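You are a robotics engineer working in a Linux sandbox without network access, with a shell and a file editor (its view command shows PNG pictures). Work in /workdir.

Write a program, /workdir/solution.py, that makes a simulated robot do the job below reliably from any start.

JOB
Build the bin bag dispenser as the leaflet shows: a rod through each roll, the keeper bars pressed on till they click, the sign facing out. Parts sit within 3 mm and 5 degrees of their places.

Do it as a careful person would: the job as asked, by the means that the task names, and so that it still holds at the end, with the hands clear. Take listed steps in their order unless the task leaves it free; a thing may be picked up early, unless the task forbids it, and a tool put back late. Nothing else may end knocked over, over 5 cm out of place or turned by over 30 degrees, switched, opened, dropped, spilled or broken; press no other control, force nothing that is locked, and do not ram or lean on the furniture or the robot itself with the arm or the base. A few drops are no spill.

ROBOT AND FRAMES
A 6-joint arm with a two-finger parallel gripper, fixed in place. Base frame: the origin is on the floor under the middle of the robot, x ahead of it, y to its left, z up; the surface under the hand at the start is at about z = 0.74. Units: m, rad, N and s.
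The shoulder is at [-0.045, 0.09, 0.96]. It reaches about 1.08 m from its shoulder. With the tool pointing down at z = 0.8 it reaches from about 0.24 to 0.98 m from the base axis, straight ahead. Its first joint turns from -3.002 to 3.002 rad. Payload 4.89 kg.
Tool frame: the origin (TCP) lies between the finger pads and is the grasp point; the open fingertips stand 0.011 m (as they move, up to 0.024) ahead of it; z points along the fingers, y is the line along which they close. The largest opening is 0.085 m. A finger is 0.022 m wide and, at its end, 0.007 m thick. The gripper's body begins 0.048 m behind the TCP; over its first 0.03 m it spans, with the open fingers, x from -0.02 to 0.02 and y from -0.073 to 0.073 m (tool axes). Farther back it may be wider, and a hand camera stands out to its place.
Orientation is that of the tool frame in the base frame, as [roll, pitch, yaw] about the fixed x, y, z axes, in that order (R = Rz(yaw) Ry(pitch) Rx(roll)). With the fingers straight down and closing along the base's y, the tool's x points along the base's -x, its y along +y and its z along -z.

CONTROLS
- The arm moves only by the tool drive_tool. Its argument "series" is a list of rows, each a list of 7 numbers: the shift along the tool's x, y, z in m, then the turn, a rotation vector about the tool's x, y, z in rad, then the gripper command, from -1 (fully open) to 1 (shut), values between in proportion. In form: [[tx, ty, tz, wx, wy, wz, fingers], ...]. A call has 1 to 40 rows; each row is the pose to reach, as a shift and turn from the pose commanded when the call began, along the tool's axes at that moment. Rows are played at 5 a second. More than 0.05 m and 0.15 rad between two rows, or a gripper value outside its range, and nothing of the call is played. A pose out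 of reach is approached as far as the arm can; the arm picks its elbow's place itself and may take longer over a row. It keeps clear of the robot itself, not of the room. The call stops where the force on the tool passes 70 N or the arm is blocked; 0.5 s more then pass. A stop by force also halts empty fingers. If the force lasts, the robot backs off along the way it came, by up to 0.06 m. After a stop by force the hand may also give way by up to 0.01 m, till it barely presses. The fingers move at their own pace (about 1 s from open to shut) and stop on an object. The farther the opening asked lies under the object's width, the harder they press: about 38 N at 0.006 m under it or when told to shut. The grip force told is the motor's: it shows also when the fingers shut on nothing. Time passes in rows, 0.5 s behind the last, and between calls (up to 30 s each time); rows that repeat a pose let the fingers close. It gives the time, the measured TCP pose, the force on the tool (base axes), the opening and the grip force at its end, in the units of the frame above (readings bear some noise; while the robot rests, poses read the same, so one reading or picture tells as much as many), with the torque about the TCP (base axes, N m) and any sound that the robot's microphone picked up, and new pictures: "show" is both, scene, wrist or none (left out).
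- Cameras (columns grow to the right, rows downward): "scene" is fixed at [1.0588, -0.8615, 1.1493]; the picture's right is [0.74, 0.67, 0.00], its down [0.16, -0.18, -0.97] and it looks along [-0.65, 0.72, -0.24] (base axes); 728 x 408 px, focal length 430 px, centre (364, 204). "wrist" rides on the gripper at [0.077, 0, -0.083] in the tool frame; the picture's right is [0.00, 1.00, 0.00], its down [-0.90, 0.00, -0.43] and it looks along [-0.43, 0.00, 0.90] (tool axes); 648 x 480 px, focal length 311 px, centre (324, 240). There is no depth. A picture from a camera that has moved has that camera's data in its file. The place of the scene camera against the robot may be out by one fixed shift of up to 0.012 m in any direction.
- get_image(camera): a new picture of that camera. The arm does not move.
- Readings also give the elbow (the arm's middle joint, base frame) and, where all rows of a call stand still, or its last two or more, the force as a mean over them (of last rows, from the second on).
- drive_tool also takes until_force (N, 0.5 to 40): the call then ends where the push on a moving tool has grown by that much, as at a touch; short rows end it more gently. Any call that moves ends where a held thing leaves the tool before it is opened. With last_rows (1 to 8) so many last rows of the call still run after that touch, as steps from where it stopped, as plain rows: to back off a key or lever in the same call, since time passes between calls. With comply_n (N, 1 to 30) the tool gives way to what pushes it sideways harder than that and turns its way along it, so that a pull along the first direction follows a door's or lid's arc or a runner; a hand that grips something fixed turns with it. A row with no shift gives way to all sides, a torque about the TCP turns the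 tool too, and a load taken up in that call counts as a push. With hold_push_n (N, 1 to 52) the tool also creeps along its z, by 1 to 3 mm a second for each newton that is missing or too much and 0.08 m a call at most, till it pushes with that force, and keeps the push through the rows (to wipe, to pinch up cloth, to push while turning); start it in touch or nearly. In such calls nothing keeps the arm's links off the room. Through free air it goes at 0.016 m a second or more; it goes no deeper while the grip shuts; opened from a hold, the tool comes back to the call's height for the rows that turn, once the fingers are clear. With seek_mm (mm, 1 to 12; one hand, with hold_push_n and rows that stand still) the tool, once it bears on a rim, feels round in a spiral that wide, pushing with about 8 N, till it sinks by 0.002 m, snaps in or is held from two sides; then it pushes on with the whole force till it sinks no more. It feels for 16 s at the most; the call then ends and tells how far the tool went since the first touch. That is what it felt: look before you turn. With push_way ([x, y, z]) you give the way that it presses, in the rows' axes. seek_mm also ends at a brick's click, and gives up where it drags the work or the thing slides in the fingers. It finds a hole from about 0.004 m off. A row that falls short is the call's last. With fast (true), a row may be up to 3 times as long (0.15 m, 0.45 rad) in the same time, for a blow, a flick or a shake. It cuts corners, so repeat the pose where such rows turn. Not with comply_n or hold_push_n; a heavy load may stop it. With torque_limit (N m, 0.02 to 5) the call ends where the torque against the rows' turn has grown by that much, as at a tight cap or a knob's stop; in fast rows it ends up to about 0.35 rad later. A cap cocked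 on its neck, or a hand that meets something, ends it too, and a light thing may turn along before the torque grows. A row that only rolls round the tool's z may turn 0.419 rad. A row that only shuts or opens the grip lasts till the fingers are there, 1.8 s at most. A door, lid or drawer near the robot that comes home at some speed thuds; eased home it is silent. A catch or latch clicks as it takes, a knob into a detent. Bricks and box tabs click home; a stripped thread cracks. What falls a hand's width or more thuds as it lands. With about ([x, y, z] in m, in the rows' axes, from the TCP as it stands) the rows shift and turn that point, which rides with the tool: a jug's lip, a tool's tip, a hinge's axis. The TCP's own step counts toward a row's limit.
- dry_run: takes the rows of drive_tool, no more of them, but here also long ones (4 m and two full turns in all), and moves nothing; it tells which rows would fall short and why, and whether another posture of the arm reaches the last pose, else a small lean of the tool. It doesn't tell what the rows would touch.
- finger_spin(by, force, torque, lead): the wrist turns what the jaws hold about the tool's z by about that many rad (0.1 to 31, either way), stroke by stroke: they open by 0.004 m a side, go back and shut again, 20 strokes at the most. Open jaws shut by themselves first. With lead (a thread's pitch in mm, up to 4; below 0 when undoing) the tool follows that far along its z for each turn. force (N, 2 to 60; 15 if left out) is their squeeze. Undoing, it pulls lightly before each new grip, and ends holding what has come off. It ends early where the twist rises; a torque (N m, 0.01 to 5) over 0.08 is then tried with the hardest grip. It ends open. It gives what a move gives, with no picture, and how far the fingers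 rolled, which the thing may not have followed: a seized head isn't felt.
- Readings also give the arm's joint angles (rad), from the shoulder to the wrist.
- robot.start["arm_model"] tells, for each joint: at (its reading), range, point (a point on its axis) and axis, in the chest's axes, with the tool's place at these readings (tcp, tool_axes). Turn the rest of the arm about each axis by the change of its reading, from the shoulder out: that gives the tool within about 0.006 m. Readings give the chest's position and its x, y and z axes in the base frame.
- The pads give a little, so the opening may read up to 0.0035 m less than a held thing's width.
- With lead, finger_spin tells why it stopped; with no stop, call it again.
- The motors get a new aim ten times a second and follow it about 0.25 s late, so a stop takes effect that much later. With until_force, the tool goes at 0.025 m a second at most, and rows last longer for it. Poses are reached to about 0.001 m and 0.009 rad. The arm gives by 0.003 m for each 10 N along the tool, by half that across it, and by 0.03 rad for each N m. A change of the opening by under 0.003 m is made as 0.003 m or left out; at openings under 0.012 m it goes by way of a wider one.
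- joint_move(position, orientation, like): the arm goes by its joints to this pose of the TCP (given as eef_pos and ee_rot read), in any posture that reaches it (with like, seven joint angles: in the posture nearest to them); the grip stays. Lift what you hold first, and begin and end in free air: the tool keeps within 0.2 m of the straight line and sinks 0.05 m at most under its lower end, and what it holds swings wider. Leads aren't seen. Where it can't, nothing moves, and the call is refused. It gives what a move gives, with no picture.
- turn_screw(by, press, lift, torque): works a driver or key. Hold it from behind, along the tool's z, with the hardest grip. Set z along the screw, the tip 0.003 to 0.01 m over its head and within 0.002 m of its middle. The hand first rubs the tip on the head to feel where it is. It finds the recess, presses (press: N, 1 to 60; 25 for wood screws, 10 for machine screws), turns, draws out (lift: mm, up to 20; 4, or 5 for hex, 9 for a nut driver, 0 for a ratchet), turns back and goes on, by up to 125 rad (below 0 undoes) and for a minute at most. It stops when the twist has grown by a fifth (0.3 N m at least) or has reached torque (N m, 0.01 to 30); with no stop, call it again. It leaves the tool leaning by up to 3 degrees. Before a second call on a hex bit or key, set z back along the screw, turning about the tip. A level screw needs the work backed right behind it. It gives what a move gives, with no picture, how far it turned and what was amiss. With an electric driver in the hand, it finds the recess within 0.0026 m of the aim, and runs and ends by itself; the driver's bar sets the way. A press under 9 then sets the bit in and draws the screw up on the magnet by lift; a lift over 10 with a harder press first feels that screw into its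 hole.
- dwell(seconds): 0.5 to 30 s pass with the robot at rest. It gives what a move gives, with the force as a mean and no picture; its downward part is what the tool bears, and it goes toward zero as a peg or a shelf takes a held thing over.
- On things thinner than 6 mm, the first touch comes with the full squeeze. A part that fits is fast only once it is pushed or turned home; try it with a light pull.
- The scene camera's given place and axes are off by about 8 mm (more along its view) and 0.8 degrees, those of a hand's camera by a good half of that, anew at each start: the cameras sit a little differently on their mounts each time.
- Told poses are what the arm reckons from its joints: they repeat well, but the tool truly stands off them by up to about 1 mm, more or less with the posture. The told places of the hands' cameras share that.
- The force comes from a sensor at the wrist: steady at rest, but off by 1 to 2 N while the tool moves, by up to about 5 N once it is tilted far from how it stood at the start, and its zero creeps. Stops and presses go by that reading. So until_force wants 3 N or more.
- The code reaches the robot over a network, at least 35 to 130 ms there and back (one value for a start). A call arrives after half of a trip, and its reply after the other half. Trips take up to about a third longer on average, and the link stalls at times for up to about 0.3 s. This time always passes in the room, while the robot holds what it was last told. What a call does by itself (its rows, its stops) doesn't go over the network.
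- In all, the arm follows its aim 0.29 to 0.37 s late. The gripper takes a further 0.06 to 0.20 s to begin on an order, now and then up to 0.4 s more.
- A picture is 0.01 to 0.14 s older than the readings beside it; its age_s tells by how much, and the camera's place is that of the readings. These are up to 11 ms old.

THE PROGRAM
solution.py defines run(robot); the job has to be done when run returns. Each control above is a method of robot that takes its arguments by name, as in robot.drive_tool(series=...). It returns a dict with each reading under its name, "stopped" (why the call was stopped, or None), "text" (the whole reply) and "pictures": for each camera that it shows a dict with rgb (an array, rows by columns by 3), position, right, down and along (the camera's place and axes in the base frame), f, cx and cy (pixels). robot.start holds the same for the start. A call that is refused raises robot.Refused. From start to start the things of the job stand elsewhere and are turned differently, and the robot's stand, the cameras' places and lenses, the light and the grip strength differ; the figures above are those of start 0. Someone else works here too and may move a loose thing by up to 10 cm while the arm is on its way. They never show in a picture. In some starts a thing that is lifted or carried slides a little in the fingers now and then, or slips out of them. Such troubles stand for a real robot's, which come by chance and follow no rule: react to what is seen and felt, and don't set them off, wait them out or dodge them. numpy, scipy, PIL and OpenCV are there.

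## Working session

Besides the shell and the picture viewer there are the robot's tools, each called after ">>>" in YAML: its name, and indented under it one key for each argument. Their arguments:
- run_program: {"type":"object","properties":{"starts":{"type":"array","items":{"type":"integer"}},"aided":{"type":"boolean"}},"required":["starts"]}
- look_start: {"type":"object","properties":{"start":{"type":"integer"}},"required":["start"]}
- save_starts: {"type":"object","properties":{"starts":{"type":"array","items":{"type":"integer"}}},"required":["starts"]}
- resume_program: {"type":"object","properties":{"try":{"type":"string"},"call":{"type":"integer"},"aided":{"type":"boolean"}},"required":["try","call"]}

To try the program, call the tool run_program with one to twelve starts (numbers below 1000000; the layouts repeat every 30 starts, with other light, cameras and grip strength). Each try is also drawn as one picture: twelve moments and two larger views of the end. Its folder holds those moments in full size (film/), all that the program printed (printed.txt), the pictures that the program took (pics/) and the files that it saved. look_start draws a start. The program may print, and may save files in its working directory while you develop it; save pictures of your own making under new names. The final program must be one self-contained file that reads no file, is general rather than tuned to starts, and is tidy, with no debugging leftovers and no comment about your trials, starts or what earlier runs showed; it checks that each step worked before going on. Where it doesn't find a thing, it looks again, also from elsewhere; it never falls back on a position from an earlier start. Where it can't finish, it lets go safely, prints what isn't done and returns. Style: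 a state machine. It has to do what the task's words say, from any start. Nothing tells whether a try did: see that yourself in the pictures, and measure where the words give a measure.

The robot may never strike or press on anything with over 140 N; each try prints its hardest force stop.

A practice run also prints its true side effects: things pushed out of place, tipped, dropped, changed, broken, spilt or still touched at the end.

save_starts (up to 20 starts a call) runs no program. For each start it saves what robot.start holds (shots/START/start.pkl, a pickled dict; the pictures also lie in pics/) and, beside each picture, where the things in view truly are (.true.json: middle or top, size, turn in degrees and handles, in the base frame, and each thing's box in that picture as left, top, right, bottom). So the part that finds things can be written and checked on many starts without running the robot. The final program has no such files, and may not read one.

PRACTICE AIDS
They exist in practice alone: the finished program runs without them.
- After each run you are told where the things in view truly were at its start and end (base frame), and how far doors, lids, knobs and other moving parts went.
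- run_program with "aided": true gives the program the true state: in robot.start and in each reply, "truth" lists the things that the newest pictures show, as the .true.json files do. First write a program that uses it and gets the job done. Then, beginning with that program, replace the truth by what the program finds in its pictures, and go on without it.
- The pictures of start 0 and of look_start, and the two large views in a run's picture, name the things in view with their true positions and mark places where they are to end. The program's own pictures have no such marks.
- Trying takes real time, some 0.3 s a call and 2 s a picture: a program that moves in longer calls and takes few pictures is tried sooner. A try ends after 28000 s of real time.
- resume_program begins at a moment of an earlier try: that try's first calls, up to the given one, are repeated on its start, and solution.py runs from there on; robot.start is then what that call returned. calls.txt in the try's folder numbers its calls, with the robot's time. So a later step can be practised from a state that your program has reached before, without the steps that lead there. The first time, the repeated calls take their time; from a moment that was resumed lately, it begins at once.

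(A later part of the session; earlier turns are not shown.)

```bash
cd /workdir; ALL=1 dev/lg 24_13 40 100 | cut -c1-150; echo; ALL=1 dev/lg 24_12 255 300 | cut -c1-150
```

```text
    .40 t=97.0 14r 14 [0.5485, 0.498, 0.8164] F[0.3, -0.4, 1.3] o=0.0061 TOUCH 13
  load#41 side plate 75/75/100 [-35.6, -0.1, 35.1] pitch 0.0 slope -0.3 err [0.6, 0.0, -0.2] tilt 0
    .42 t=99.0 1r  [0.5485, 0.4979, 0.8163] F[-0.1, -0.4, 0.8] o=0.016
    .43 t=100.3 3r  [0.5487, 0.498, 0.8461] F[0.1, -0.1, 0.5] o=0.016
    .44 t=101.7 4r  [0.5483, 0.4979, 0.8763] F[-0.5, -0.4, 0.1] o=0.016
== PLATE 44 t 101.7 cpu 48
    .45 t=105.6 14r  [0.4791, 0.4755, 0.9863] F[0.4, -0.3, 0.0] o=0.0851
  seen#46 base True 100/92/99 err [0.3, 0.2, 0.1] tilt 0
  seen#46 side plate True 100/80/99 err [0.1, -0.7, 0.1] tilt 0
  seen#46 side plate True 100/80/99 err [0.1, -0.7, -0.0] tilt 0
  seated True [95.  0.  8.] err [0.1, -1.1, 0.1] tilt 0
== PLATE 46 t 105.6 cpu 49
    .47 t=109.2 10r  [0.7046, 0.3144, 1.0245] F[0.3, -0.3, -0.1] o=0.0851
  seen#48 plate rack True 100/100/92 err [-0.3, 0.4, 0.1] tilt 0
  seen#48 side plate True 91/100/95 err [-0.4, -0.1, 0.1] tilt 0
    .49 t=111.8 7r  [0.6231, 0.263, 0.8746] F[0.2, 0.0, 0.6] o=0.022
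  one#50 plate rack True [0.8, 0.92, 0.97] err [-0.2, 0.4, 0.1] tilt 0
    .51 t=113.7 4r  [0.6229, 0.2628, 0.8446] F[0.3, -0.6, 0.6] o=0.022
    .52 t=116.0 8r 7 [0.6232, 0.263, 0.8143] F[0.7, 0.3, 1.0] o=0.022
    .53 t=117.3 1r  [0.6232, 0.263, 0.8143] F[0.6, -0.1, 0.9] o=0.0061
    .54 t=118.6 3r  [0.623, 0.2629, 0.8442] F[0.0, -0.1, -1.1] o=0.0061
    .55 t=120.0 4r  [0.6232, 0.2631, 0.8747] F[0.1, -0.4, -1.2] o=0.0061
  load#56 side plate 93/91/93 [-35.4, -0.3, 34.8] pitch 0.0 slope -0.1 err [0.1, 0.0, 0.6] tilt 0
    .57 t=125.6 23r  [0.4193, 0.3607, 0.9325] F[0.4, 0.0, -0.3] o=0.0061
  load#58 side plate 100/64/99 [-33.4, -0.2, 39.0] pitch 5.2 slope -5.1 err [0.6, -0.5, 0.1] tilt 4
  one#58 base True [0.99, 0.76, 0.98] err [0.2, 0.6, 0.1] tilt 0
    .59 t=128.8 5r  [0.4193, 0.3596, 0.8449] F[0.5, -0.1, -0.7] o=0.0061
  load#60 side plate 100/58/100 [-34.1, -0.2, 39.1] pitch 4.6 slope 0.6 err [0.3, 0.3, 0.6] tilt 1
  one#60 base True [0.99, 0.82, 0.99] err [0.3, 0.4, 0.1] tilt 0
    .61 t=131.3 3r  [0.4197, 0.3589, 0.8375] F[-0.1, -0.2, -0.2] o=0.0061
    .62 t=133.9 14r 14 [0.4217, 0.3572, 0.8215] F[1.3, -3.3, 1.1] o=0.0061 TOUCH 10
  load#63 side plate 60/60/100 [-34.9, -0.2, 37.0] pitch 1.7 slope 3.5 err [0.7, -0.2, -0.3] tilt 4
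    .64 t=137.8 5r  [0.4195, 0.3593, 0.8372] F[0.2, -0.2, -1.3] o=0.0061
    .65 t=139.1 3r  [0.419, 0.3599, 0.845] F[0.2, -0.5, -1.0] o=0.0061
  load#66 side plate 100/64/100 [-34.6, -0.1, 38.9] pitch 3.3 slope -1.4 err [-0.1, 0.7, 0.2] tilt 1
  one#66 base True [0.97, 0.73, 1.0] err [0.3, 0.7, 0.1] tilt 0
    .67 t=141.6 3r  [0.4194, 0.3593, 0.8377] F[-0.1, -0.1, 0.0] o=0.0061
    .68 t=144.6 14r 14 [0.4195, 0.3589, 0.8181] F[-0.2, -0.7, 1.3] o=0.0061 TOUCH 12
  load#69 side plate 57/57/100 [-34.5, -0.1, 38.8] pitch 3.4 slope -0.1 err [0.2, 1.0, -0.3] tilt 0
    .70 t=147.9 1r  [0.4195, 0.3588, 0.8182] F[0.3, -0.7, 0.5] o=0.016
    .71 t=149.3 3r  [0.4197, 0.3595, 0.8481] F[-0.2, -0.9, -0.1] o=0.016
    .72 t=150.8 4r  [0.4194, 0.3595, 0.8777] F[0.5, -0.4, -0.5] o=0.016
== PLATE 72 t 150.8 cpu 58
    .73 t=158.7 33r  [0.4063, 0.4468, 0.9864] F[0.3, -0.1, 0.0] o=0.0851
  seen#74 base True 96/97/99 err [0.2, 0.1, 0.1] tilt 0
  seen#74 side plate True 59/93/99 err [0.5, -0.2, 0.1] tilt 0
  seated False [-95.5   0.1   0. ] err [0.5, -0.4, -7.9] tilt 0
    .75 t=164.3 21r  [0.3662, 0.3568, 1.0242] F[0.5, 0.0, 0.1] o=0.0851
  seen#76 base True 100/87/98 err [0.4, 0.5, 0.1] tilt 0
  seen#76 side plate True 89/54/99 err [2.9, 1.3, -7.8] tilt 0
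    .77 t=168.4 14r  [0.4232, 0.3666, 0.8688] F[0.4, -0.1, 0.7] o=0.022
  one#78 base True [0.69, 0.69, 0.99] err [0.3, 0.4, 0.1] tilt 0
    .79 t=172.6 14r  [0.366, 0.3594, 1.0235] F[0.4, 0.2, 0.2] o=0.0851
  seen#80 base True 100/91/98 err [0.4, 0.3, 0.1] tilt 0
  seen#80 side plate True 90/45/99 err [3.0, 1.6, -7.8] tilt 0
    .81 t=176.7 14r  [0.4237, 0.3668, 0.8678] F[-0.4, -0.5, 0.8] o=0.0217
  one#82 base True [0.7, 0.73, 0.99] err [0.3, 0.5, 0.1] tilt 0
    .83 t=178.8 4r  [0.4216, 0.3663, 0.8391] F[0.3, -0.3, 1.1] o=0.0217
    .84 t=181.1 8r 7 [0.4202, 0.3642, 0.8086] F[0.0, -0.1, 1.1] o=0.0217
    .85 t=182.8 1r  [0.4189, 0.3628, 0.8085] F[-3.6, -4.8, 2.4] o=0.0061
    .86 t=184.0 3r  [0.4212, 0.3652, 0.8385] F[-0.3, 0.0, -0.4] o=0.0061
    .87 t=185.5 4r  [0.4233, 0.3672, 0.8682] F[0.0, -0.1, -0.7] o=0.0061
  load#88 side plate 90/37/98 [-34.5, 0.4, 40.8] pitch 5.6 slope -5.9 err [0.7, 2.4, -13.9] tilt 4
    .89 t=189.4 4r  [0.4215, 0.3583, 0.9342] F[-0.2, -0.4, -0.7] o=0.0061
  load#90 side plate 94/31/98 [-32.6, 0.0, 34.0] pitch 2.9 slope 2.7 err [-0.4, -0.2, -6.7] tilt 6
  one#90 base True [0.98, 0.71, 0.99] err [0.1, 0.6, 0.1] tilt 0
    .91 t=195.0 5r  [0.4168, 0.3606, 0.841] F[0.3, -0.3, -0.2] o=0.0061
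  load#92 side plate 100/83/100 [-33.5, -0.1, 27.3] pitch -0.1 slope 3.1 err [0.8, 0.2, -0.6] tilt 3
  one#92 base True [0.96, 0.77, 0.98] err [0.5, 0.6, 0.1] tilt 0
    .93 t=197.6 3r  [0.417, 0.3612, 0.8285] F[0.4, 0.3, 0.0] o=0.0061
    .94 t=200.2 14r 14 [0.4186, 0.3597, 0.8126] F[1.9, -3.8, 2.9] o=0.0061 TOUCH 10
  load#95 side plate 82/82/99 [-33.6, -0.1, 25.5] pitch -2.8 slope 3.2 err [0.4, -0.4, 0.0] tilt 4
    .96 t=202.4 5r  [0.4165, 0.3615, 0.8282] F[-0.2, -0.6, -0.7] o=0.0061
    .97 t=203.7 3r  [0.4165, 0.3624, 0.8367] F[0.1, -0.1, -0.6] o=0.0061
  load#98 side plate 100/83/99 [-33.5, 0.1, 25.6] pitch -2.8 slope 0.2 err [0.5, 0.1, -0.7] tilt 1
  one#98 base True [0.94, 0.88, 0.99] err [0.4, 0.6, 0.1] tilt 0
    .99 t=205.4 3r  [0.4162, 0.3623, 0.8282] F[0.4, -0.2, 0.3] o=0.0061
    .100 t=208.0 14r 14 [0.4175, 0.3609, 0.8126] F[0.9, -3.8, 2.8] o=0.0061 TOUCH 10
  load#101 side plate 70/70/99 [-33.5, 0.1, 23.9] pitch -5.2 slope 2.8 err [0.2, -0.5, -1.1] tilt 4

    .255 t=600.6 3r  [0.4198, 0.453, 0.8347] F[-0.2, -0.7, -2.3] o=0.0504
    .256 t=602.1 4r  [0.4198, 0.4533, 0.8645] F[-0.5, -0.8, -2.1] o=0.0504
  load#257 green roll 71/45/98 [0.3, 0.1, 11.8] pitch -0.2 slope 0.2 err [0.2, -0.4, 1.5] tilt 90
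    .258 t=612.5 4r  [0.4195, 0.452, 0.9381] F[0.1, -1.1, -2.9] o=0.0504
  load#259 green roll 91/56/97 [0.3, 0.1, 11.4] pitch -0.2 slope 0.3 err [0.7, 0.2, 2.3] tilt 90
  one#259 base True [0.88, 0.85, 0.92] err [0.1, -0.1, 1.5] tilt 0
    .260 t=617.0 4r  [0.4197, 0.4517, 0.8775] F[0.6, -0.2, -1.7] o=0.0504
  load#261 green roll 84/51/98 [0.3, 0.1, 11.7] pitch -0.2 slope 0.3 err [0.2, 0.0, 1.5] tilt 90
  one#261 base True [0.69, 0.51, 0.94] err [0.5, 0.1, 1.5] tilt 0
    .262 t=628.0 4r  [0.42, 0.4524, 0.8424] F[0.3, -0.6, -2.0] o=0.0504
    .263 t=630.6 9r 5 [0.4207, 0.4517, 0.8105] F[0.0, -0.6, -1.1] o=0.0504
    .264 t=632.3 7r 4 [0.4207, 0.4522, 0.8054] F[-0.2, -0.3, -0.8] o=0.0504 TOUCH 6
    .265 t=633.6 1r  [0.4207, 0.4522, 0.8055] F[-0.2, -0.3, 0.7] o=0.0583
    .266 t=634.9 3r  [0.4205, 0.452, 0.8356] F[0.2, -0.3, 0.6] o=0.0583
    .267 t=636.5 4r  [0.4204, 0.4517, 0.8651] F[0.7, 0.0, -0.2] o=0.0583
    .268 t=640.2 14r  [0.4639, 0.4966, 1.0385] F[-0.3, -1.2, 0.1] o=0.0851
  seen#269 base True 87/95/96 err [0.6, -0.6, 1.5] tilt 0
  seen#269 green roll True 90/69/97 err [-1.2, -0.4, 1.0] tilt 90
== LAY 269 t 640.2 cpu 215
    .270 t=644.3 12r  [0.1649, 0.6883, 1.1357] F[0.0, -0.5, 0.3] o=0.0851
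  seen#271 black roll True 86/79/73 err [0.1, -1.5, -2.3] tilt 0
  grip black roll [ 0.005 -0.055  0.002] [-0.65 -0.38 -0.66] cpu 217
    .272 t=649.6 12r  [0.1696, 0.6899, 0.938] F[-1.7, -2.2, -1.0] o=0.0704
  one#273 black roll True [0.64, 0.9, 0.77] err [0.8, -1.5, -1.1] tilt 0
    .274 t=651.3 4r  [0.1707, 0.6912, 0.9082] F[-1.9, -2.4, -0.9] o=0.0704
    .275 t=653.6 8r 7 [0.1701, 0.6915, 0.8778] F[-1.2, -2.4, -1.1] o=0.0704
    .276 t=655.8 1r  [0.1701, 0.6917, 0.878] F[-1.5, -2.1, -1.3] o=0.0517
    .277 t=657.1 3r  [0.17, 0.6914, 0.9076] F[-1.6, -2.2, -2.8] o=0.0517
    .278 t=658.6 4r  [0.1698, 0.6915, 0.9383] F[-1.3, -2.1, -2.9] o=0.0517
  load#279 black roll 75/78/80 [-38.7, 0.0, 38.4] pitch 40.3 slope -88.9 err [1.8, -2.2, 0.4] tilt 0
    .280 t=667.6 27r  [0.4534, 0.2379, 0.9278] F[0.5, 0.0, -0.7] o=0.0513
  load#281 black roll 74/85/73 [-39.0, 0.0, 38.3] pitch 40.1 slope 0.1 err [-0.1, -1.0, 1.8] tilt 89
  one#281 plate rack True [0.87, 0.9, 0.97] err [-0.8, -2.5, 1.5] tilt 0
    .282 t=672.3 5r  [0.4534, 0.2392, 0.8225] F[0.1, 0.1, -0.2] o=0.0513
    .283 t=675.2 11r 4.5 [0.4534, 0.2394, 0.7876] F[-0.2, -0.5, -0.1] o=0.0513 TOUCH 11
    .284 t=676.4 1r  [0.4533, 0.239, 0.7872] F[-0.3, -0.3, 0.4] o=0.0616
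    .285 t=677.7 3r  [0.4527, 0.2389, 0.8168] F[0.0, 0.1, 0.4] o=0.0616
    .286 t=679.2 4r  [0.4529, 0.2391, 0.8471] F[0.1, 0.0, 0.1] o=0.0616
    .287 t=682.8 13r  [0.5532, 0.3003, 1.0291] F[-0.6, -1.2, 0.4] o=0.0851
  seen#288 plate rack True 75/100/88 err [-0.6, -1.5, 1.5] tilt 0
  seen#288 black roll True 100/100/86 err [-0.2, -0.6, 1.3] tilt 90
== THREAD 288 t 682.8 cpu 224
    .289 t=687.2 14r  [0.2559, 0.6057, 0.9988] F[0.1, -0.2, 0.6] o=0.0851
  seen#290 rod rest True 76/89/70 err [-0.3, 0.7, 1.5] tilt 0
    .291 t=692.6 21r  [0.2459, 0.608, 0.8393] F[-0.7, -1.2, 0.0] o=0.0224
  one#292 rod rest True [0.52, 0.79, 0.92] err [0.5, 0.2, 1.5] tilt 0
    .293 t=694.5 4r  [0.2451, 0.609, 0.8102] F[-0.5, -1.2, 0.0] o=0.0224
    .294 t=696.8 8r 7 [0.2451, 0.6089, 0.7802] F[-0.2, -1.6, 0.0] o=0.0224
    .295 t=698.3 1r  [0.2451, 0.6089, 0.7803] F[-0.4, -1.6, 0.5] o=0.0117
    .296 t=699.6 3r  [0.245, 0.6087, 0.8101] F[-0.6, -1.7, -1.5] o=0.0117
    .297 t=701.1 4r  [0.2446, 0.6086, 0.8398] F[-1.0, -1.2, -1.3] o=0.0117
  load#298 rod 79/86/98 [-33.3, -0.1, 37.0] pitch 25.1 slope 0.3 err [0.4, -0.2, 0.6] tilt 90
    .299 t=711.9 40r  [0.5507, 0.2366, 1.0537] F[-0.4, -1.2, -0.6] o=0.0117
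    .300 t=713.2 3r  [0.5507, 0.2367, 1.029] F[0.2, -0.9, -0.5] o=0.0117
  seen#301 plate rack True 80/100/85 err [-0.4, -2.2, 1.5] tilt 0
  seen#301 black roll True 100/100/89 err [0.1, -1.3, 1.3] tilt 90
```

```bash
cd /workdir; cat src/c_vision.py
```

```text
# ---------------------------------------------------------------- seeing

def between(value, lo, hi, soft):
    return np.clip((value - lo) / soft + 0.5, 0, 1) * np.clip((hi - value) / soft + 0.5, 0, 1)


def told_pose(picture):
    axes = np.column_stack([picture[k] for k in ("right", "down", "along")])
    return Pose(picture["position"], Rotation.from_matrix(axes).as_matrix())


class Camera:
    """The hand camera: its lens, how it really sits against its told place, and the table's grey in it."""

    def __init__(self, picture, tool):
        self.mount, self.error = tool.inv() @ told_pose(picture), Pose()
        self.f, self.centre = picture["f"], vec(picture["cx"], picture["cy"]) - 0.5
        self.size = np.shape(picture["rgb"])[:2]
        self.grey = None
        self.mask_margin = 20

    def project(self, local):
        depth = np.maximum(local[..., 2], 1e-3)
        return local[..., :2] / depth[..., None] * self.f + self.centre, depth

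    def beside_hand(self, opening):
        """The pixels that the hand leaves free."""
        hand = np.zeros(self.size, np.uint8)
        for solid in hand_shape(round(opening * 1000)).solids[:5]:
            pixels, _ = self.project((self.mount @ self.error).inv() @ solid.corners)
            cv2.fillConvexPoly(hand, cv2.convexHull(np.clip(pixels, -4000, 4000).round().astype(np.int32)), 1)
        clear = 1 - cv2.dilate(hand, np.ones((2 * self.mask_margin + 1,) * 2, np.uint8))
        clear[:4] = clear[-4:] = clear[:, :4] = clear[:, -4:] = 0
        return clear

    def learn_grey(self, pictures):
        """Takes the commonest tint among the lighter pixels for that of the table."""
        pixels = np.vstack([cv2.blur(np.asarray(p["rgb"], np.float32), (3, 3))[:self.size[0] // 2:4, ::4].reshape(-1, 3)
                            for p in pictures]) + 1
        light = pixels.mean(1)
        pixels = pixels[light > 0.6 * np.percentile(light, 85)]
        tint = np.log(pixels[:, [0, 2]] / pixels[:, 1:2])
        counts, a, b = np.histogram2d(*tint.T, bins=60, range=[(-0.3, 0.3), (-0.4, 0.2)])
        i, j = np.unravel_index(cv2.GaussianBlur(counts, (0, 0), 1.5).argmax(), counts.shape)
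        off = np.linalg.norm(tint - (a[i] + 0.005, b[j] + 0.005), axis=1)
        self.grey = np.median(pixels[off < 0.04], axis=0).astype(np.float32)


class Edges:
    """Outline points of a part, and for each the edges that the picture shows along its outward normal."""

    def __init__(self, view, part, scene, reach):
        self.view, self.reach = view, reach
        self.points, self.pixels, along, self.across, change, either, self.crease = view.outline(part, scene)
        way = view.project(self.points + 1e-3 * part.pose.R[:, 1])[0] - self.pixels
        self.endwise = np.abs((way * self.across).sum(1)) > 0.6 * np.linalg.norm(way, axis=1)
        self.weight = np.where(either & ~self.crease, 0.5, 1)
        steps = np.arange(-reach - 1.0, reach + 1.01, 0.5)
        line = self.pixels[:, None] + steps[None, :, None] * self.across[:, None]
        profile = sum(view.sample(view.rgb, line + s * along[:, None]) for s in (-1, 0, 1)) / 3
        slope = ((profile[:, 2:] - profile[:, :-2]) * change[:, None]).sum(2)
        slope[either] = np.abs(slope[either])
        a, b, c = slope[:, :-2], slope[:, 1:-1], slope[:, 2:]
        self.strength = np.where((b >= a) & (b > c), b, 0)
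        self.shifts = steps[2:-2] + 0.25 * ((a - c) / np.minimum(a - 2 * b + c, -1e-6)).clip(-1, 1)

    @staticmethod
    def sureness(strength):
        return np.clip((strength - 0.02) / 0.04, 0, 1)

    def strongest(self):
        """How far out each point's strongest edge is, and how surely it is seen."""
        merit = self.strength * (1 - 0.5 * (self.shifts / self.reach) ** 2)
        pick = np.arange(len(merit)), merit.argmax(1)
        return self.shifts[pick], self.sureness(merit[pick]) * self.weight

    def merits(self):
        """How much each edge counts; a point's weaker edges count for a little less than its strongest."""
        relative = self.strength / (self.strength.max(1, keepdims=True) + 1e-9)
        return self.sureness(self.strength) * (0.4 + 0.6 * relative) * self.weight[:, None]

    def support(self, points):
        """For each set of moved outline points, the share of side points plus that of end points that lie on edges."""
        bump = np.exp(-0.5 * (np.arange(-5, 6) / 2.0) ** 2)
        hits = np.zeros((len(self.points), self.strength.shape[1] + 12))
        for k, height in enumerate(bump):
            band = hits[:, 1 + k:1 + k + self.strength.shape[1]]
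            np.maximum(band, height * self.sureness(self.strength), out=band)
        hits -= cv2.blur(hits, (25, 1))
        shift = ((self.view.project(points)[0] - self.pixels) * self.across).sum(-1)
        column = np.clip(np.round(2 * (shift + self.reach)).astype(int) + 6, 0, hits.shape[1] - 1)
        share = np.where(self.endwise, 1 / max(self.endwise.sum(), 3), 1 / max((~self.endwise).sum(), 8))
        return hits[np.arange(len(self.points)), column] @ share


class View:
    """One picture of the hand camera."""

    def __init__(self, picture, opening, camera):
        self.told, self.camera, self.opening = told_pose(picture), camera, opening
        self.rgb = cv2.GaussianBlur(np.asarray(picture["rgb"], np.float32), (0, 0), 0.7) / camera.grey
        self.clear = camera.beside_hand(opening)
        self.maps = {}

    @property
    def pose(self):
        return self.told @ self.camera.error

    @classmethod
    def of_fingers(cls, shots, camera):
        """What stays the same in pictures taken at one opening, as a view in the tool frame."""
        picture, opening = shots[0]
        view = cls({**picture, "rgb": np.median([p["rgb"] for p, _ in shots], axis=0)}, opening, camera)
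        view.told, view.clear = camera.mount, np.ones_like(view.clear)
        return view

    def project(self, points):
        return self.camera.project(self.pose.inv() @ points)

    def rays(self, pixels):
        local = np.column_stack([(pixels - self.camera.centre) / self.camera.f, np.ones(len(pixels))])
        return (local / np.linalg.norm(local, axis=1, keepdims=True)) @ self.pose.R.T

    @cached_property
    def shades(self):
        """Each pixel's lightness, and how much redder and bluer than green it is."""
        r, g, b = (cv2.GaussianBlur(self.rgb, (0, 0), 0.7) + 0.03).transpose(2, 0, 1)
        return (r + g + b) / 3, np.log(r / g), np.log(b / g)

    def within(self, *bands):
        return math.prod(between(shade, *band) for shade, band in zip(self.shades, bands))

    def likeness(self, paint):
        """How much each pixel looks like this paint, from 0 to 1."""
        if paint not in self.maps:
            self.maps[paint] = self.within(*BANDS[paint])
            if paint == SLATE:
                self.maps[paint] = np.maximum(self.maps[paint], self.within(*PLAIN_SLATE))
        return self.maps[paint]

    def standing_out(self, paint):
        """How much each pixel looks like a part of this paint and unlike the table or a shadow."""
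        light = self.shades[0]

        def lighter(size):
            return light / (cv2.morphologyEx(light, cv2.MORPH_OPEN, np.ones((size, size), np.uint8)) + 0.02)

        if paint == STEEL:
            glint = between(lighter(9), 1.2, 99, 0.2) * between(light, 1.3, 99, 0.3)
            return cv2.dilate(glint * self.likeness(STEEL), np.ones((2, 2), np.uint8))
        if paint == WHITE:
            white = self.likeness(WHITE) * between(lighter(55), 1.08, 99, 0.1) * between(light, 1.15, 99, 0.15)
            return np.max([white] + [self.likeness(k) for k in (BLUE, GREEN, BLACK)], axis=0)
        return self.within(*PLAIN_SLATE) if paint == SLATE else self.likeness(paint)

    @staticmethod
    def sample(image, pixels):
        """Values of an image at pixels given as rows of points."""
        if not pixels.size:
            return np.zeros(pixels.shape[:2] + image.shape[2:])
        pixels = pixels.astype(np.float32)
        return cv2.remap(image, pixels[..., 0], pixels[..., 1], cv2.INTER_LINEAR)

    def shows(self, pixels):
        return self.sample(self.clear, pixels[None])[0] > 0

    def outline(self, part, scene):
        """Edge points of a part at which this view should show a change of paint or, from close by, of shade.

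        Creases and bare steel may be lighter on either side, so their edges count either way.
        """
        shape, pose, eye = part.shape, part.pose, self.pose.p
        sight = pose.inv() @ eye - shape.points
        front1, front2 = (shape.face1 * sight).sum(1) > 0, (shape.face2 * sight).sum(1) > 0
        close = (np.linalg.norm(sight, axis=1) < 0.2) & (part.width > 0)
        index = np.flatnonzero(np.where(close | (shape.paints != shape.paints[0]), front1 | front2, front1 != front2))
        points = pose @ shape.points[index]
        pixels, depth = self.project(points)
        along = self.project(points + 1e-3 * shape.tangents[index] @ pose.R.T)[0] - pixels
        stretch = np.linalg.norm(along, axis=1) + 1e-9
        along /= stretch[:, None]
        keep = (depth > 0.03) & (stretch > 0.1e-3 * self.camera.f / depth) & self.shows(pixels)
        index, points, pixels, along = (a[keep] for a in (index, points, pixels, along))
        across = along[:, ::-1] * (1, -1)
        distance = np.linalg.norm(points - eye, axis=1)
        (d1, p1, n1), (d2, p2, n2) = (cast(scene, eye, self.rays(pixels + s * across)) for s in (-0.8, 0.8))
        own = shape.paints[index]
        crease = close[index] & (p1 == p2) & ((n1 * n2).sum(1) < 0.85) & (np.abs(along[:, 0]) > 0.9)
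        first = np.where(crease, np.abs(d1 - distance) < np.abs(d2 - distance), p1 == own)
        keep = ((p1 != p2) | crease) & (p1 != PRINT) & (p2 != PRINT) & (np.where(first, p1, p2) == own)
        keep &= np.abs(np.where(first, d1, d2) - distance) < 0.03
        keep &= np.where(first, d2, d1) > distance - 0.003
        change = COLOURS[p2] - COLOURS[p1]
        either = crease | (np.minimum(p1, p2) <= PALE) & (np.maximum(p1, p2) == STEEL)
        change -= change.mean(1, keepdims=True) * np.maximum(BY_TINT[p1], BY_TINT[p2])[:, None]
        change[either] = 1.0
        size = np.linalg.norm(change, axis=1)
        keep &= size > 0.1
        outward = np.where(first, 1.0, -1.0)[:, None]
        return (points[keep], pixels[keep], along[keep], (across * outward)[keep],
                (change * outward)[keep] / size[keep, None], either[keep], crease[keep])

    def surface(self, part, scene):
        """A grid of the pixels in which the part should show, with its paint there."""
        corners, _ = self.project(part.pose @ part.shape.corners)
        lo, hi = np.clip([corners.min(0), corners.max(0)], 0, self.camera.size[::-1])
        pixels = np.mgrid[lo[0]:hi[0]:3.0, lo[1]:hi[1]:3.0].reshape(2, -1).T
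        pixels = pixels[self.shows(pixels)]
        depth, paint, _ = cast([part], self.pose.p, self.rays(pixels))
        pixels, depth, paint = (a[paint != NOTHING] for a in (pixels, depth, paint))
        keep = cast([p for p in scene if p is not part], self.pose.p, self.rays(pixels))[0] > depth
        return pixels[keep], paint[keep]

    def colours(self, part, scene):
        """For pixels in which the part should show a telling paint, how much they look like it."""
        return [self.likeness(k)[int(v), int(u)] for (u, v), k in zip(*self.surface(part, scene))
                if k not in (PALE, PRINT)]

    def hidden(self, points, scene):
        """Which of the points are out of the picture or behind something."""
        sight = points - self.pose.p
        lengths = np.linalg.norm(sight, axis=1)
        return ~self.shows(self.project(points)[0]) | (cast(scene, self.pose.p, sight / lengths[:, None])[0] < lengths - 0.004)

    def face_colours(self, part, scene, x, y, z):
        """The colours at those points of a grid in the part's frame that this view shows."""
        points = part.pose @ np.stack(np.meshgrid(x, y, z), -1).reshape(-1, 3)
        return self.sample(self.rgb, self.project(points[~self.hidden(points, scene)])[0][None])[0] + 0.03

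    def blue_field(self, sign, scene):
        """How blue the picture is where the blue field of the sign's print should be."""
        r, _, b = self.face_colours(sign, scene, -0.002, np.linspace(-0.068, -0.032, 12), np.linspace(0.006, 0.03, 9)).T
        return np.log(b / r).sum() / max(len(r), 20)

    def groove(self, keeper, scene):
        """How much darker the picture is along the middle of the keeper bar's underside than along its rims."""
        left, middle, right = (self.face_colours(keeper, scene, x, np.linspace(-0.09, 0.09, 40), 0)[:, 0]
                               for x in (-0.0058, 0, 0.0058))
        facing = unit(keeper.centre - self.pose.p) @ keeper.pose.R[:, 2]
        if facing < 0.3 or min(map(len, (left, middle, right))) < 8:
            return 0.0
        return 1 - np.median(middle) / min(np.median(left), np.median(right))


class Freedom:
    """The motions open to a part, and how far each is expected to go.

    `spread` has six entries: shifts along, then turns about, the axes of `frame`.
    """

    def __init__(self, part, spread, frame=None):
        self.part, self.spread = part, np.array(spread, float)
        self.offset = part.pose.inv() @ (frame or part.pose)
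        self.free = np.flatnonzero(self.spread)
        self.moved = np.zeros(6)

    def rates(self, points, pull):
        frame = self.part.pose @ self.offset
        return np.hstack([pull @ frame.R, np.cross(points - frame.p, pull) @ frame.R])[:, self.free]

    def step(self, values):
        change = np.zeros(6)
        change[self.free] = values
        self.moved += change
        self.part.local = self.part.local @ self.offset @ Pose(change[:3], turn(change[3:])) @ self.offset.inv()


WIDE, NARROW, FINE = (9, 7, 5, 4, 3, 2.5), (5, 4, 3, 2.5), (2, 2)


def settle(rates, shifts, merits, spread, gone, change, scales):
    """Robust least squares in which each point follows the one of its edges that suits it best.

    Returns how well the points then lie on edges, and the change of the unknowns.
    """
    rows = np.arange(len(rates))
    for scale in scales:
        weights = merits / (1 + ((shifts - (rates @ change)[:, None]) / scale) ** 2)
        pick = rows, weights.argmax(1)
        normal = (rates.T * weights[pick]) @ rates + np.diag(spread ** -2)
        change = np.linalg.solve(normal, rates.T @ (weights[pick] * shifts[pick]) - gone / spread ** 2)
    return weights[pick].sum() - 0.5 * (((gone + change) / spread) ** 2).sum(), change


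def fit(views, scene, freedoms, reaches=NARROW, calibrate=False, fingers=None):
    """Moves parts (and, to calibrate, the camera on its mount) till their outlines lie on seen edges.

    `fingers` is a view in the tool frame whose finger pads then tie the camera to the hand.
    """
    camera = views[0].camera
    ends = np.cumsum([0] + [len(f.free) for f in freedoms])
    swell, mount = [0.3], [0.005, 0.005, 0.008, 0.008, 0.008, 0.008]
    spread = np.concatenate([f.spread[f.free] for f in freedoms] + [swell] + [mount] * calibrate)
    sights = [(view, part, scene, 1) for view, part in product(views, scene)
              if not part.threaded and any(part.goes_with(freedom.part) for freedom in freedoms)]
    if fingers:
        pads = Part("pads", pads_shape(fingers.opening))
        sights.append((fingers, pads, [pads], 20))
    for reach in reaches:
        blocks = []
        for view, part, around, weight in sights:
            edges = Edges(view, part, around, reach)
            local = view.pose.inv() @ edges.points
            slant = -(edges.across * local[:, :2]).sum(1) / local[:, 2]
            pull = np.column_stack([edges.across, slant]) * camera.f / local[:, 2:]
            rates = np.zeros((len(local), len(spread)))
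            for k, freedom in enumerate(freedoms):
                if part.goes_with(freedom.part):
                    rates[:, ends[k]:ends[k + 1]] = freedom.rates(edges.points, pull @ view.pose.R.T)
                    rates[:, ends[-1]] = ~edges.crease
            if calibrate:
                rates[:, -6:] = np.column_stack([-pull, -np.cross(local, pull)])
            shift, trust = edges.strongest()
            blocks.append((rates, shift[:, None], weight * trust[:, None], edges.shifts, weight * edges.merits()))
        rates, strongest, trust, shifts, merits = (np.concatenate(b) for b in zip(*blocks))
        spread[ends[-1]] = min(0.3, (0.5 * trust.sum() + 1e-9) ** -0.5)
        gone, still = np.zeros(len(spread)), np.zeros(len(spread))
        gone[:ends[-1]] = np.concatenate([f.moved[f.free] for f in freedoms])
        _, change = settle(rates, strongest, trust, spread, gone, still, reach / np.array([1, 2, 4, 6, 6]))
        if reach <= NARROW[0]:
            tries = [settle(rates, shifts, merits, spread, gone, start, (1.2, 0.8, 0.6, 0.6)) for start in (still, change)]
            _, change = max(tries, key=lambda result: result[0])
        for k, freedom in enumerate(freedoms):
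            freedom.step(change[ends[k]:ends[k + 1]])
        if calibrate:
            camera.error = camera.error @ Pose(change[-6:-3], turn(change[-3:]))


def align(view, scene, part, frame, shifts, turns):
    """Tries every pair of a shift and a turn (in the axes of `frame`) on a part, and makes the likeliest one."""
    edges = Edges(view, part, scene, 45)
    local, best = frame.inv() @ edges.points, (-math.inf, Pose())
    for rotvec in turns:
        merit = edges.support(frame @ (local @ turn(rotvec).T + shifts[:, None]))
        merit -= 20 * np.linalg.norm(shifts, axis=1) + np.linalg.norm(rotvec)
        if merit.max() > best[0]:
            best = merit.max(), Pose(shifts[merit.argmax()], turn(rotvec))
    part.pose = frame @ best[1] @ frame.inv() @ part.pose


Evidence = namedtuple("Evidence", "sides ends colour")


def evidence(views, scene, *parts, slack=1.3):
    """The shares of the parts' side edges, end edges and surface that the views bear out."""
    hits, endwise, colours = [], [], []
    for view, part in product(views, parts):
        edges = Edges(view, part, scene, slack + 1.7)
        shift, trust = edges.strongest()
        hits.append((trust > 0.2) & (np.abs(shift) < slack))
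        endwise.append(edges.endwise)
        colours += view.colours(part, scene)
    hits, endwise = np.concatenate(hits), np.concatenate(endwise)
    sides = hits[~endwise] if (~endwise).sum() >= 8 else hits
    return Evidence(sides.sum() / max(len(sides), 8), hits[endwise].sum() / max(endwise.sum(), 3),
                    sum(colours) / max(len(colours), 10))


def search(views, parts, centre, reach, yaws, count):
    """Where on the table the parts, moved as one, match the pictures' colours best.

    Returns motions that map present poses to found ones, the best first.
    """
    cell = 0.004
    frame = flat(*parts[0].centre[:2], 0, parts[0].pose.yaw)
    corners = frame.inv() @ np.vstack([p.pose @ p.shape.corners for p in parts])
    size = int(np.linalg.norm(corners[:, :2], axis=1).max() / cell) + 4
    line = np.arange(-size, size + 0.1, 0.5) * cell
    spots = np.stack(np.meshgrid(line, line, [2.0]), -1).reshape(-1, 3)
    depth, paint, _ = cast(parts, frame @ spots, np.tile(-UP, (len(spots), 1)))
    away, nearest = distance_transform_edt((paint == NOTHING).reshape(len(line), -1), return_indices=True)
    spots[:, 2] = 2.0 - depth.reshape(away.shape)[tuple(nearest)].ravel()
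    rim = ((away > 2) & (away < 7)).ravel()
    use = ((paint != NOTHING) | rim) & (paint != STEEL) & (paint != PRINT)
    spots, paint = spots[use], paint[use]
    zone = (spots[:, 1] > corners[:, 1].max() - 0.015) * 1 - (spots[:, 1] < corners[:, 1].min() + 0.015)
    telling = set(paint) - {NOTHING, PALE, WHITE, BORE}
    unlike = {view: 1 - np.max([view.likeness(k) for k in telling], axis=0) for view in views}

    line = np.arange(-size - int(reach / cell), size + int(reach / cell) + 1) * cell
    ground = np.stack(np.meshgrid(line + centre[0], line + centre[1]), -1)
    tier, layers = np.round(spots[:, 2] / max(0.01, np.ptp(spots[:, 2]) / 8)), []
    for kind, height in sorted(set(zip(paint, tier))):
        members = (paint == kind) & (tier == height)
        if members.sum() < 9:
            continue
        plane = np.dstack([ground, np.full(ground.shape[:2], spots[members, 2].mean())])
        total, seen = 0.08, 0.2
        for view in views:
            alike = view.likeness(kind) if kind != NOTHING else unlike[view]
            pixels, _ = view.project(plane)
            clear = view.sample(view.clear, pixels)
            total, seen = total + view.sample(alike, pixels) * clear, seen + clear
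        layers += [((kind, z), spots[members & (zone == z), :2], (total / seen).astype(np.float32))
                   for z in (-1, 0, 1) if (members & (zone == z)).sum() > 8]

    best, best_yaw = 0.0, 0.0
    for yaw in yaws:
        sums, counts = {}, Counter()
        for key, members, image in layers:
            cells = np.round(members @ turn(UP * yaw)[:2, :2].T / cell).astype(int).clip(-size, size) + size
            stamp = np.zeros((2 * size + 1, 2 * size + 1), np.float32)
            np.add.at(stamp, (cells[:, 1], cells[:, 0]), 1)
            sums[key] = sums.get(key, 0) + cv2.matchTemplate(image, stamp, cv2.TM_CCORR)
            counts[key] += len(members)
        score = np.mean([np.log(np.maximum(sums[k] / counts[k], 0) + 0.03) for k in sums], axis=0) + 10
        best_yaw, best = np.where(score > best, yaw, best_yaw), np.maximum(score, best)

    found = []
    for _ in range(count):
        i, j = np.unravel_index(best.argmax(), best.shape)
        found.append(flat(*ground[i + size, j + size], 0, best_yaw[i, j]) @ frame.inv())
        best[max(i - 6, 0):i + 7, max(j - 6, 0):j + 7] = 0
    return found


class Hunt:
    """Looks for a long part in any pose, by patches of its colour that the known things do not account for.

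    Poses are given as arrays of the part's middles and axes.
    """

    def __init__(self, views, scene, part):
        self.views, self.part = views, part
        self.images = [self.image_of(view, scene) for view in views]
        length, rim = part.shape.half[1], 0.008
        middle, tips = np.linspace(-0.8, 0.8, 13) * length, length - vec(0.004, 0.009, 0.015)
        steel = part.shape.paints[0] == STEEL        # it shows only by the glint along its top
        across, self.lift = ([0], 0.75 * ROD_R * UP) if steel else ([-0.75, 0, 0.75], 0.0)
        groups = [(0.6, product(middle, across, [0]))]
        for s in (-1, 1):
            groups += [(0.2, product(s * tips, across, [0])), (-0.3, product(middle, [s], [s * rim])),
                       (-0.15, product(s * (length + rim * vec(0.6, 1.2)), across, [0]))]
        groups = [(share, list(spots)) for share, spots in groups]
        self.spots = np.vstack([spots for _, spots in groups])
        self.shares = np.concatenate([[share / len(spots)] * len(spots) for share, spots in groups])

    def image_of(self, view, scene):
        """For each pixel: how much it looks like the part, whether that tells anything, and the scene's distance."""
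        rows, columns = view.camera.size
        pixels = np.mgrid[1:columns:3.0, 1:rows:3.0].T
        depth, paint, _ = cast(scene, view.pose.p, view.rays(pixels.reshape(-1, 2)))
        own = self.part.shape.paints[0]
        rivals = [own, BOARD, PRINT] + [STEEL, WHITE, BLUE, GREEN, BLACK, BORE] * (own in (STEEL, WHITE, BLACK))
        depth, taken = (cv2.resize(a.reshape(pixels.shape[:2]).astype(np.float32), (columns, rows),
                                   interpolation=cv2.INTER_NEAREST) for a in (depth.clip(0, 9), np.isin(paint, rivals)))
        alike = view.standing_out(own)
        telling = view.clear * (1 - alike * cv2.dilate(taken, np.ones((5, 5), np.uint8)))
        return np.dstack([alike * telling, telling, depth]).astype(np.float32)

    def merit(self, p, R, images=None, least=0.7):
        """How well each pose fills a patch in every view; `least` is the share of the part that has to show."""
        half, total = self.part.shape.half * (1, 0, 1), 0.0
        p = p + self.lift
        for view, image in zip(self.views, images or self.images):
            side = np.cross(R[:, :, 1], p - view.pose.p)
            side /= np.linalg.norm(side, axis=1, keepdims=True)
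            corner = half * np.sign(np.einsum("nij,ni->nj", R, side))
            across = side * half[0] if self.part.round else np.einsum("nij,nj->ni", R, corner)
            points = p[:, None] + self.spots @ np.stack([R[:, :, 1], across, side], 1)
            alike, telling, depth = view.sample(image, view.project(points)[0]).transpose(2, 0, 1)
            shown = np.linalg.norm(points - view.pose.p, axis=2) < depth + 0.006
            total += (alike * shown) @ self.shares / np.maximum((telling * shown) @ self.shares.clip(0), least)
        return total / len(self.views)

    def merit_of(self, poses, least=0.7):
        return self.merit(np.array([q @ self.part.shape.middle for q in poses]), np.array([q.R for q in poses]), least=least)

    def seeds(self, centre, reach, chance):
        """Poses through pairs of places that look like the part in all views."""
        places = np.r_[centre[:2], TABLE_Z] + chance.uniform((-reach, -reach, 0), (reach, reach, 0.11), (600, 500, 3))
        votes = 0.0
        for view, image in zip(self.views, self.images):
            alike, telling, _ = view.sample(image, view.project(places)[0]).transpose(2, 0, 1)
            votes += alike - 0.6 * telling
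        places = places.reshape(-1, 3)[np.argsort(-votes.ravel() - 0.2 * chance.random(votes.size))[:3000]]
        a, b = places[chance.integers(len(places), size=(2, 100000))]
        apart = np.linalg.norm(a - b, axis=1) / self.part.shape.half[1]
        a, b = (q[(apart > 0.7) & (apart < 2)][:6000] for q in (a, b))
        y = (a - b) / np.linalg.norm(a - b, axis=1, keepdims=True)
        x = np.cross(y, chance.normal(size=y.shape))
        x /= np.linalg.norm(x, axis=1, keepdims=True)
        return (a + b) / 2, np.stack([x, y, np.cross(x, y)], 2)

    def poses(self, centre, reach, count):
        """The likeliest poses, unlike each other, that a random climb from the seeds ends in."""
        chance, half = np.random.default_rng(0), self.part.shape.half
        p, R = self.seeds(centre, reach, chance)
        for blur, stride, keep in ((4, 0.012, 600), (2, 0.005, 300), (0.8, 0.002, 150)) if len(p) else ():
            images = [np.dstack([cv2.GaussianBlur(image[..., :2], (0, 0), blur), image[..., 2]]) for image in self.images]
            merit = self.merit(p, R, images)
            p, R, merit = (a[np.argsort(-merit)[:keep]] for a in (p, R, merit))
            for _ in range(90):
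                step = chance.normal(size=(len(p), 6)) * (chance.random((len(p), 6)) < 0.5) * stride
                new_R = R @ Rotation.from_rotvec(step[:, 3:] / (half[1], 0.02, half[1])).as_matrix()
                new_p = p + np.einsum("nij,nj->ni", R, step[:, :3])
                under = np.abs(new_R[:, 2, 1]) * half[1] + half[0] if self.part.round else np.abs(new_R[:, 2]) @ half
                new_p[:, 2] = np.maximum(new_p[:, 2], TABLE_Z + under)
                new = self.merit(new_p, new_R, images)
                p[new > merit], R[new > merit], merit = new_p[new > merit], new_R[new > merit], np.maximum(merit, new)
        found = []
        for k in np.argsort(-merit) if len(p) else ():
            if all(np.linalg.norm(p[k] - q.p) > 0.012 or abs(R[k][:, 1] @ q.R[:, 1]) < 0.98 for q in found):
                found.append(Pose(p[k], R[k]))
        return [pose @ Pose(-self.part.shape.middle) for pose in found[:count]]
```

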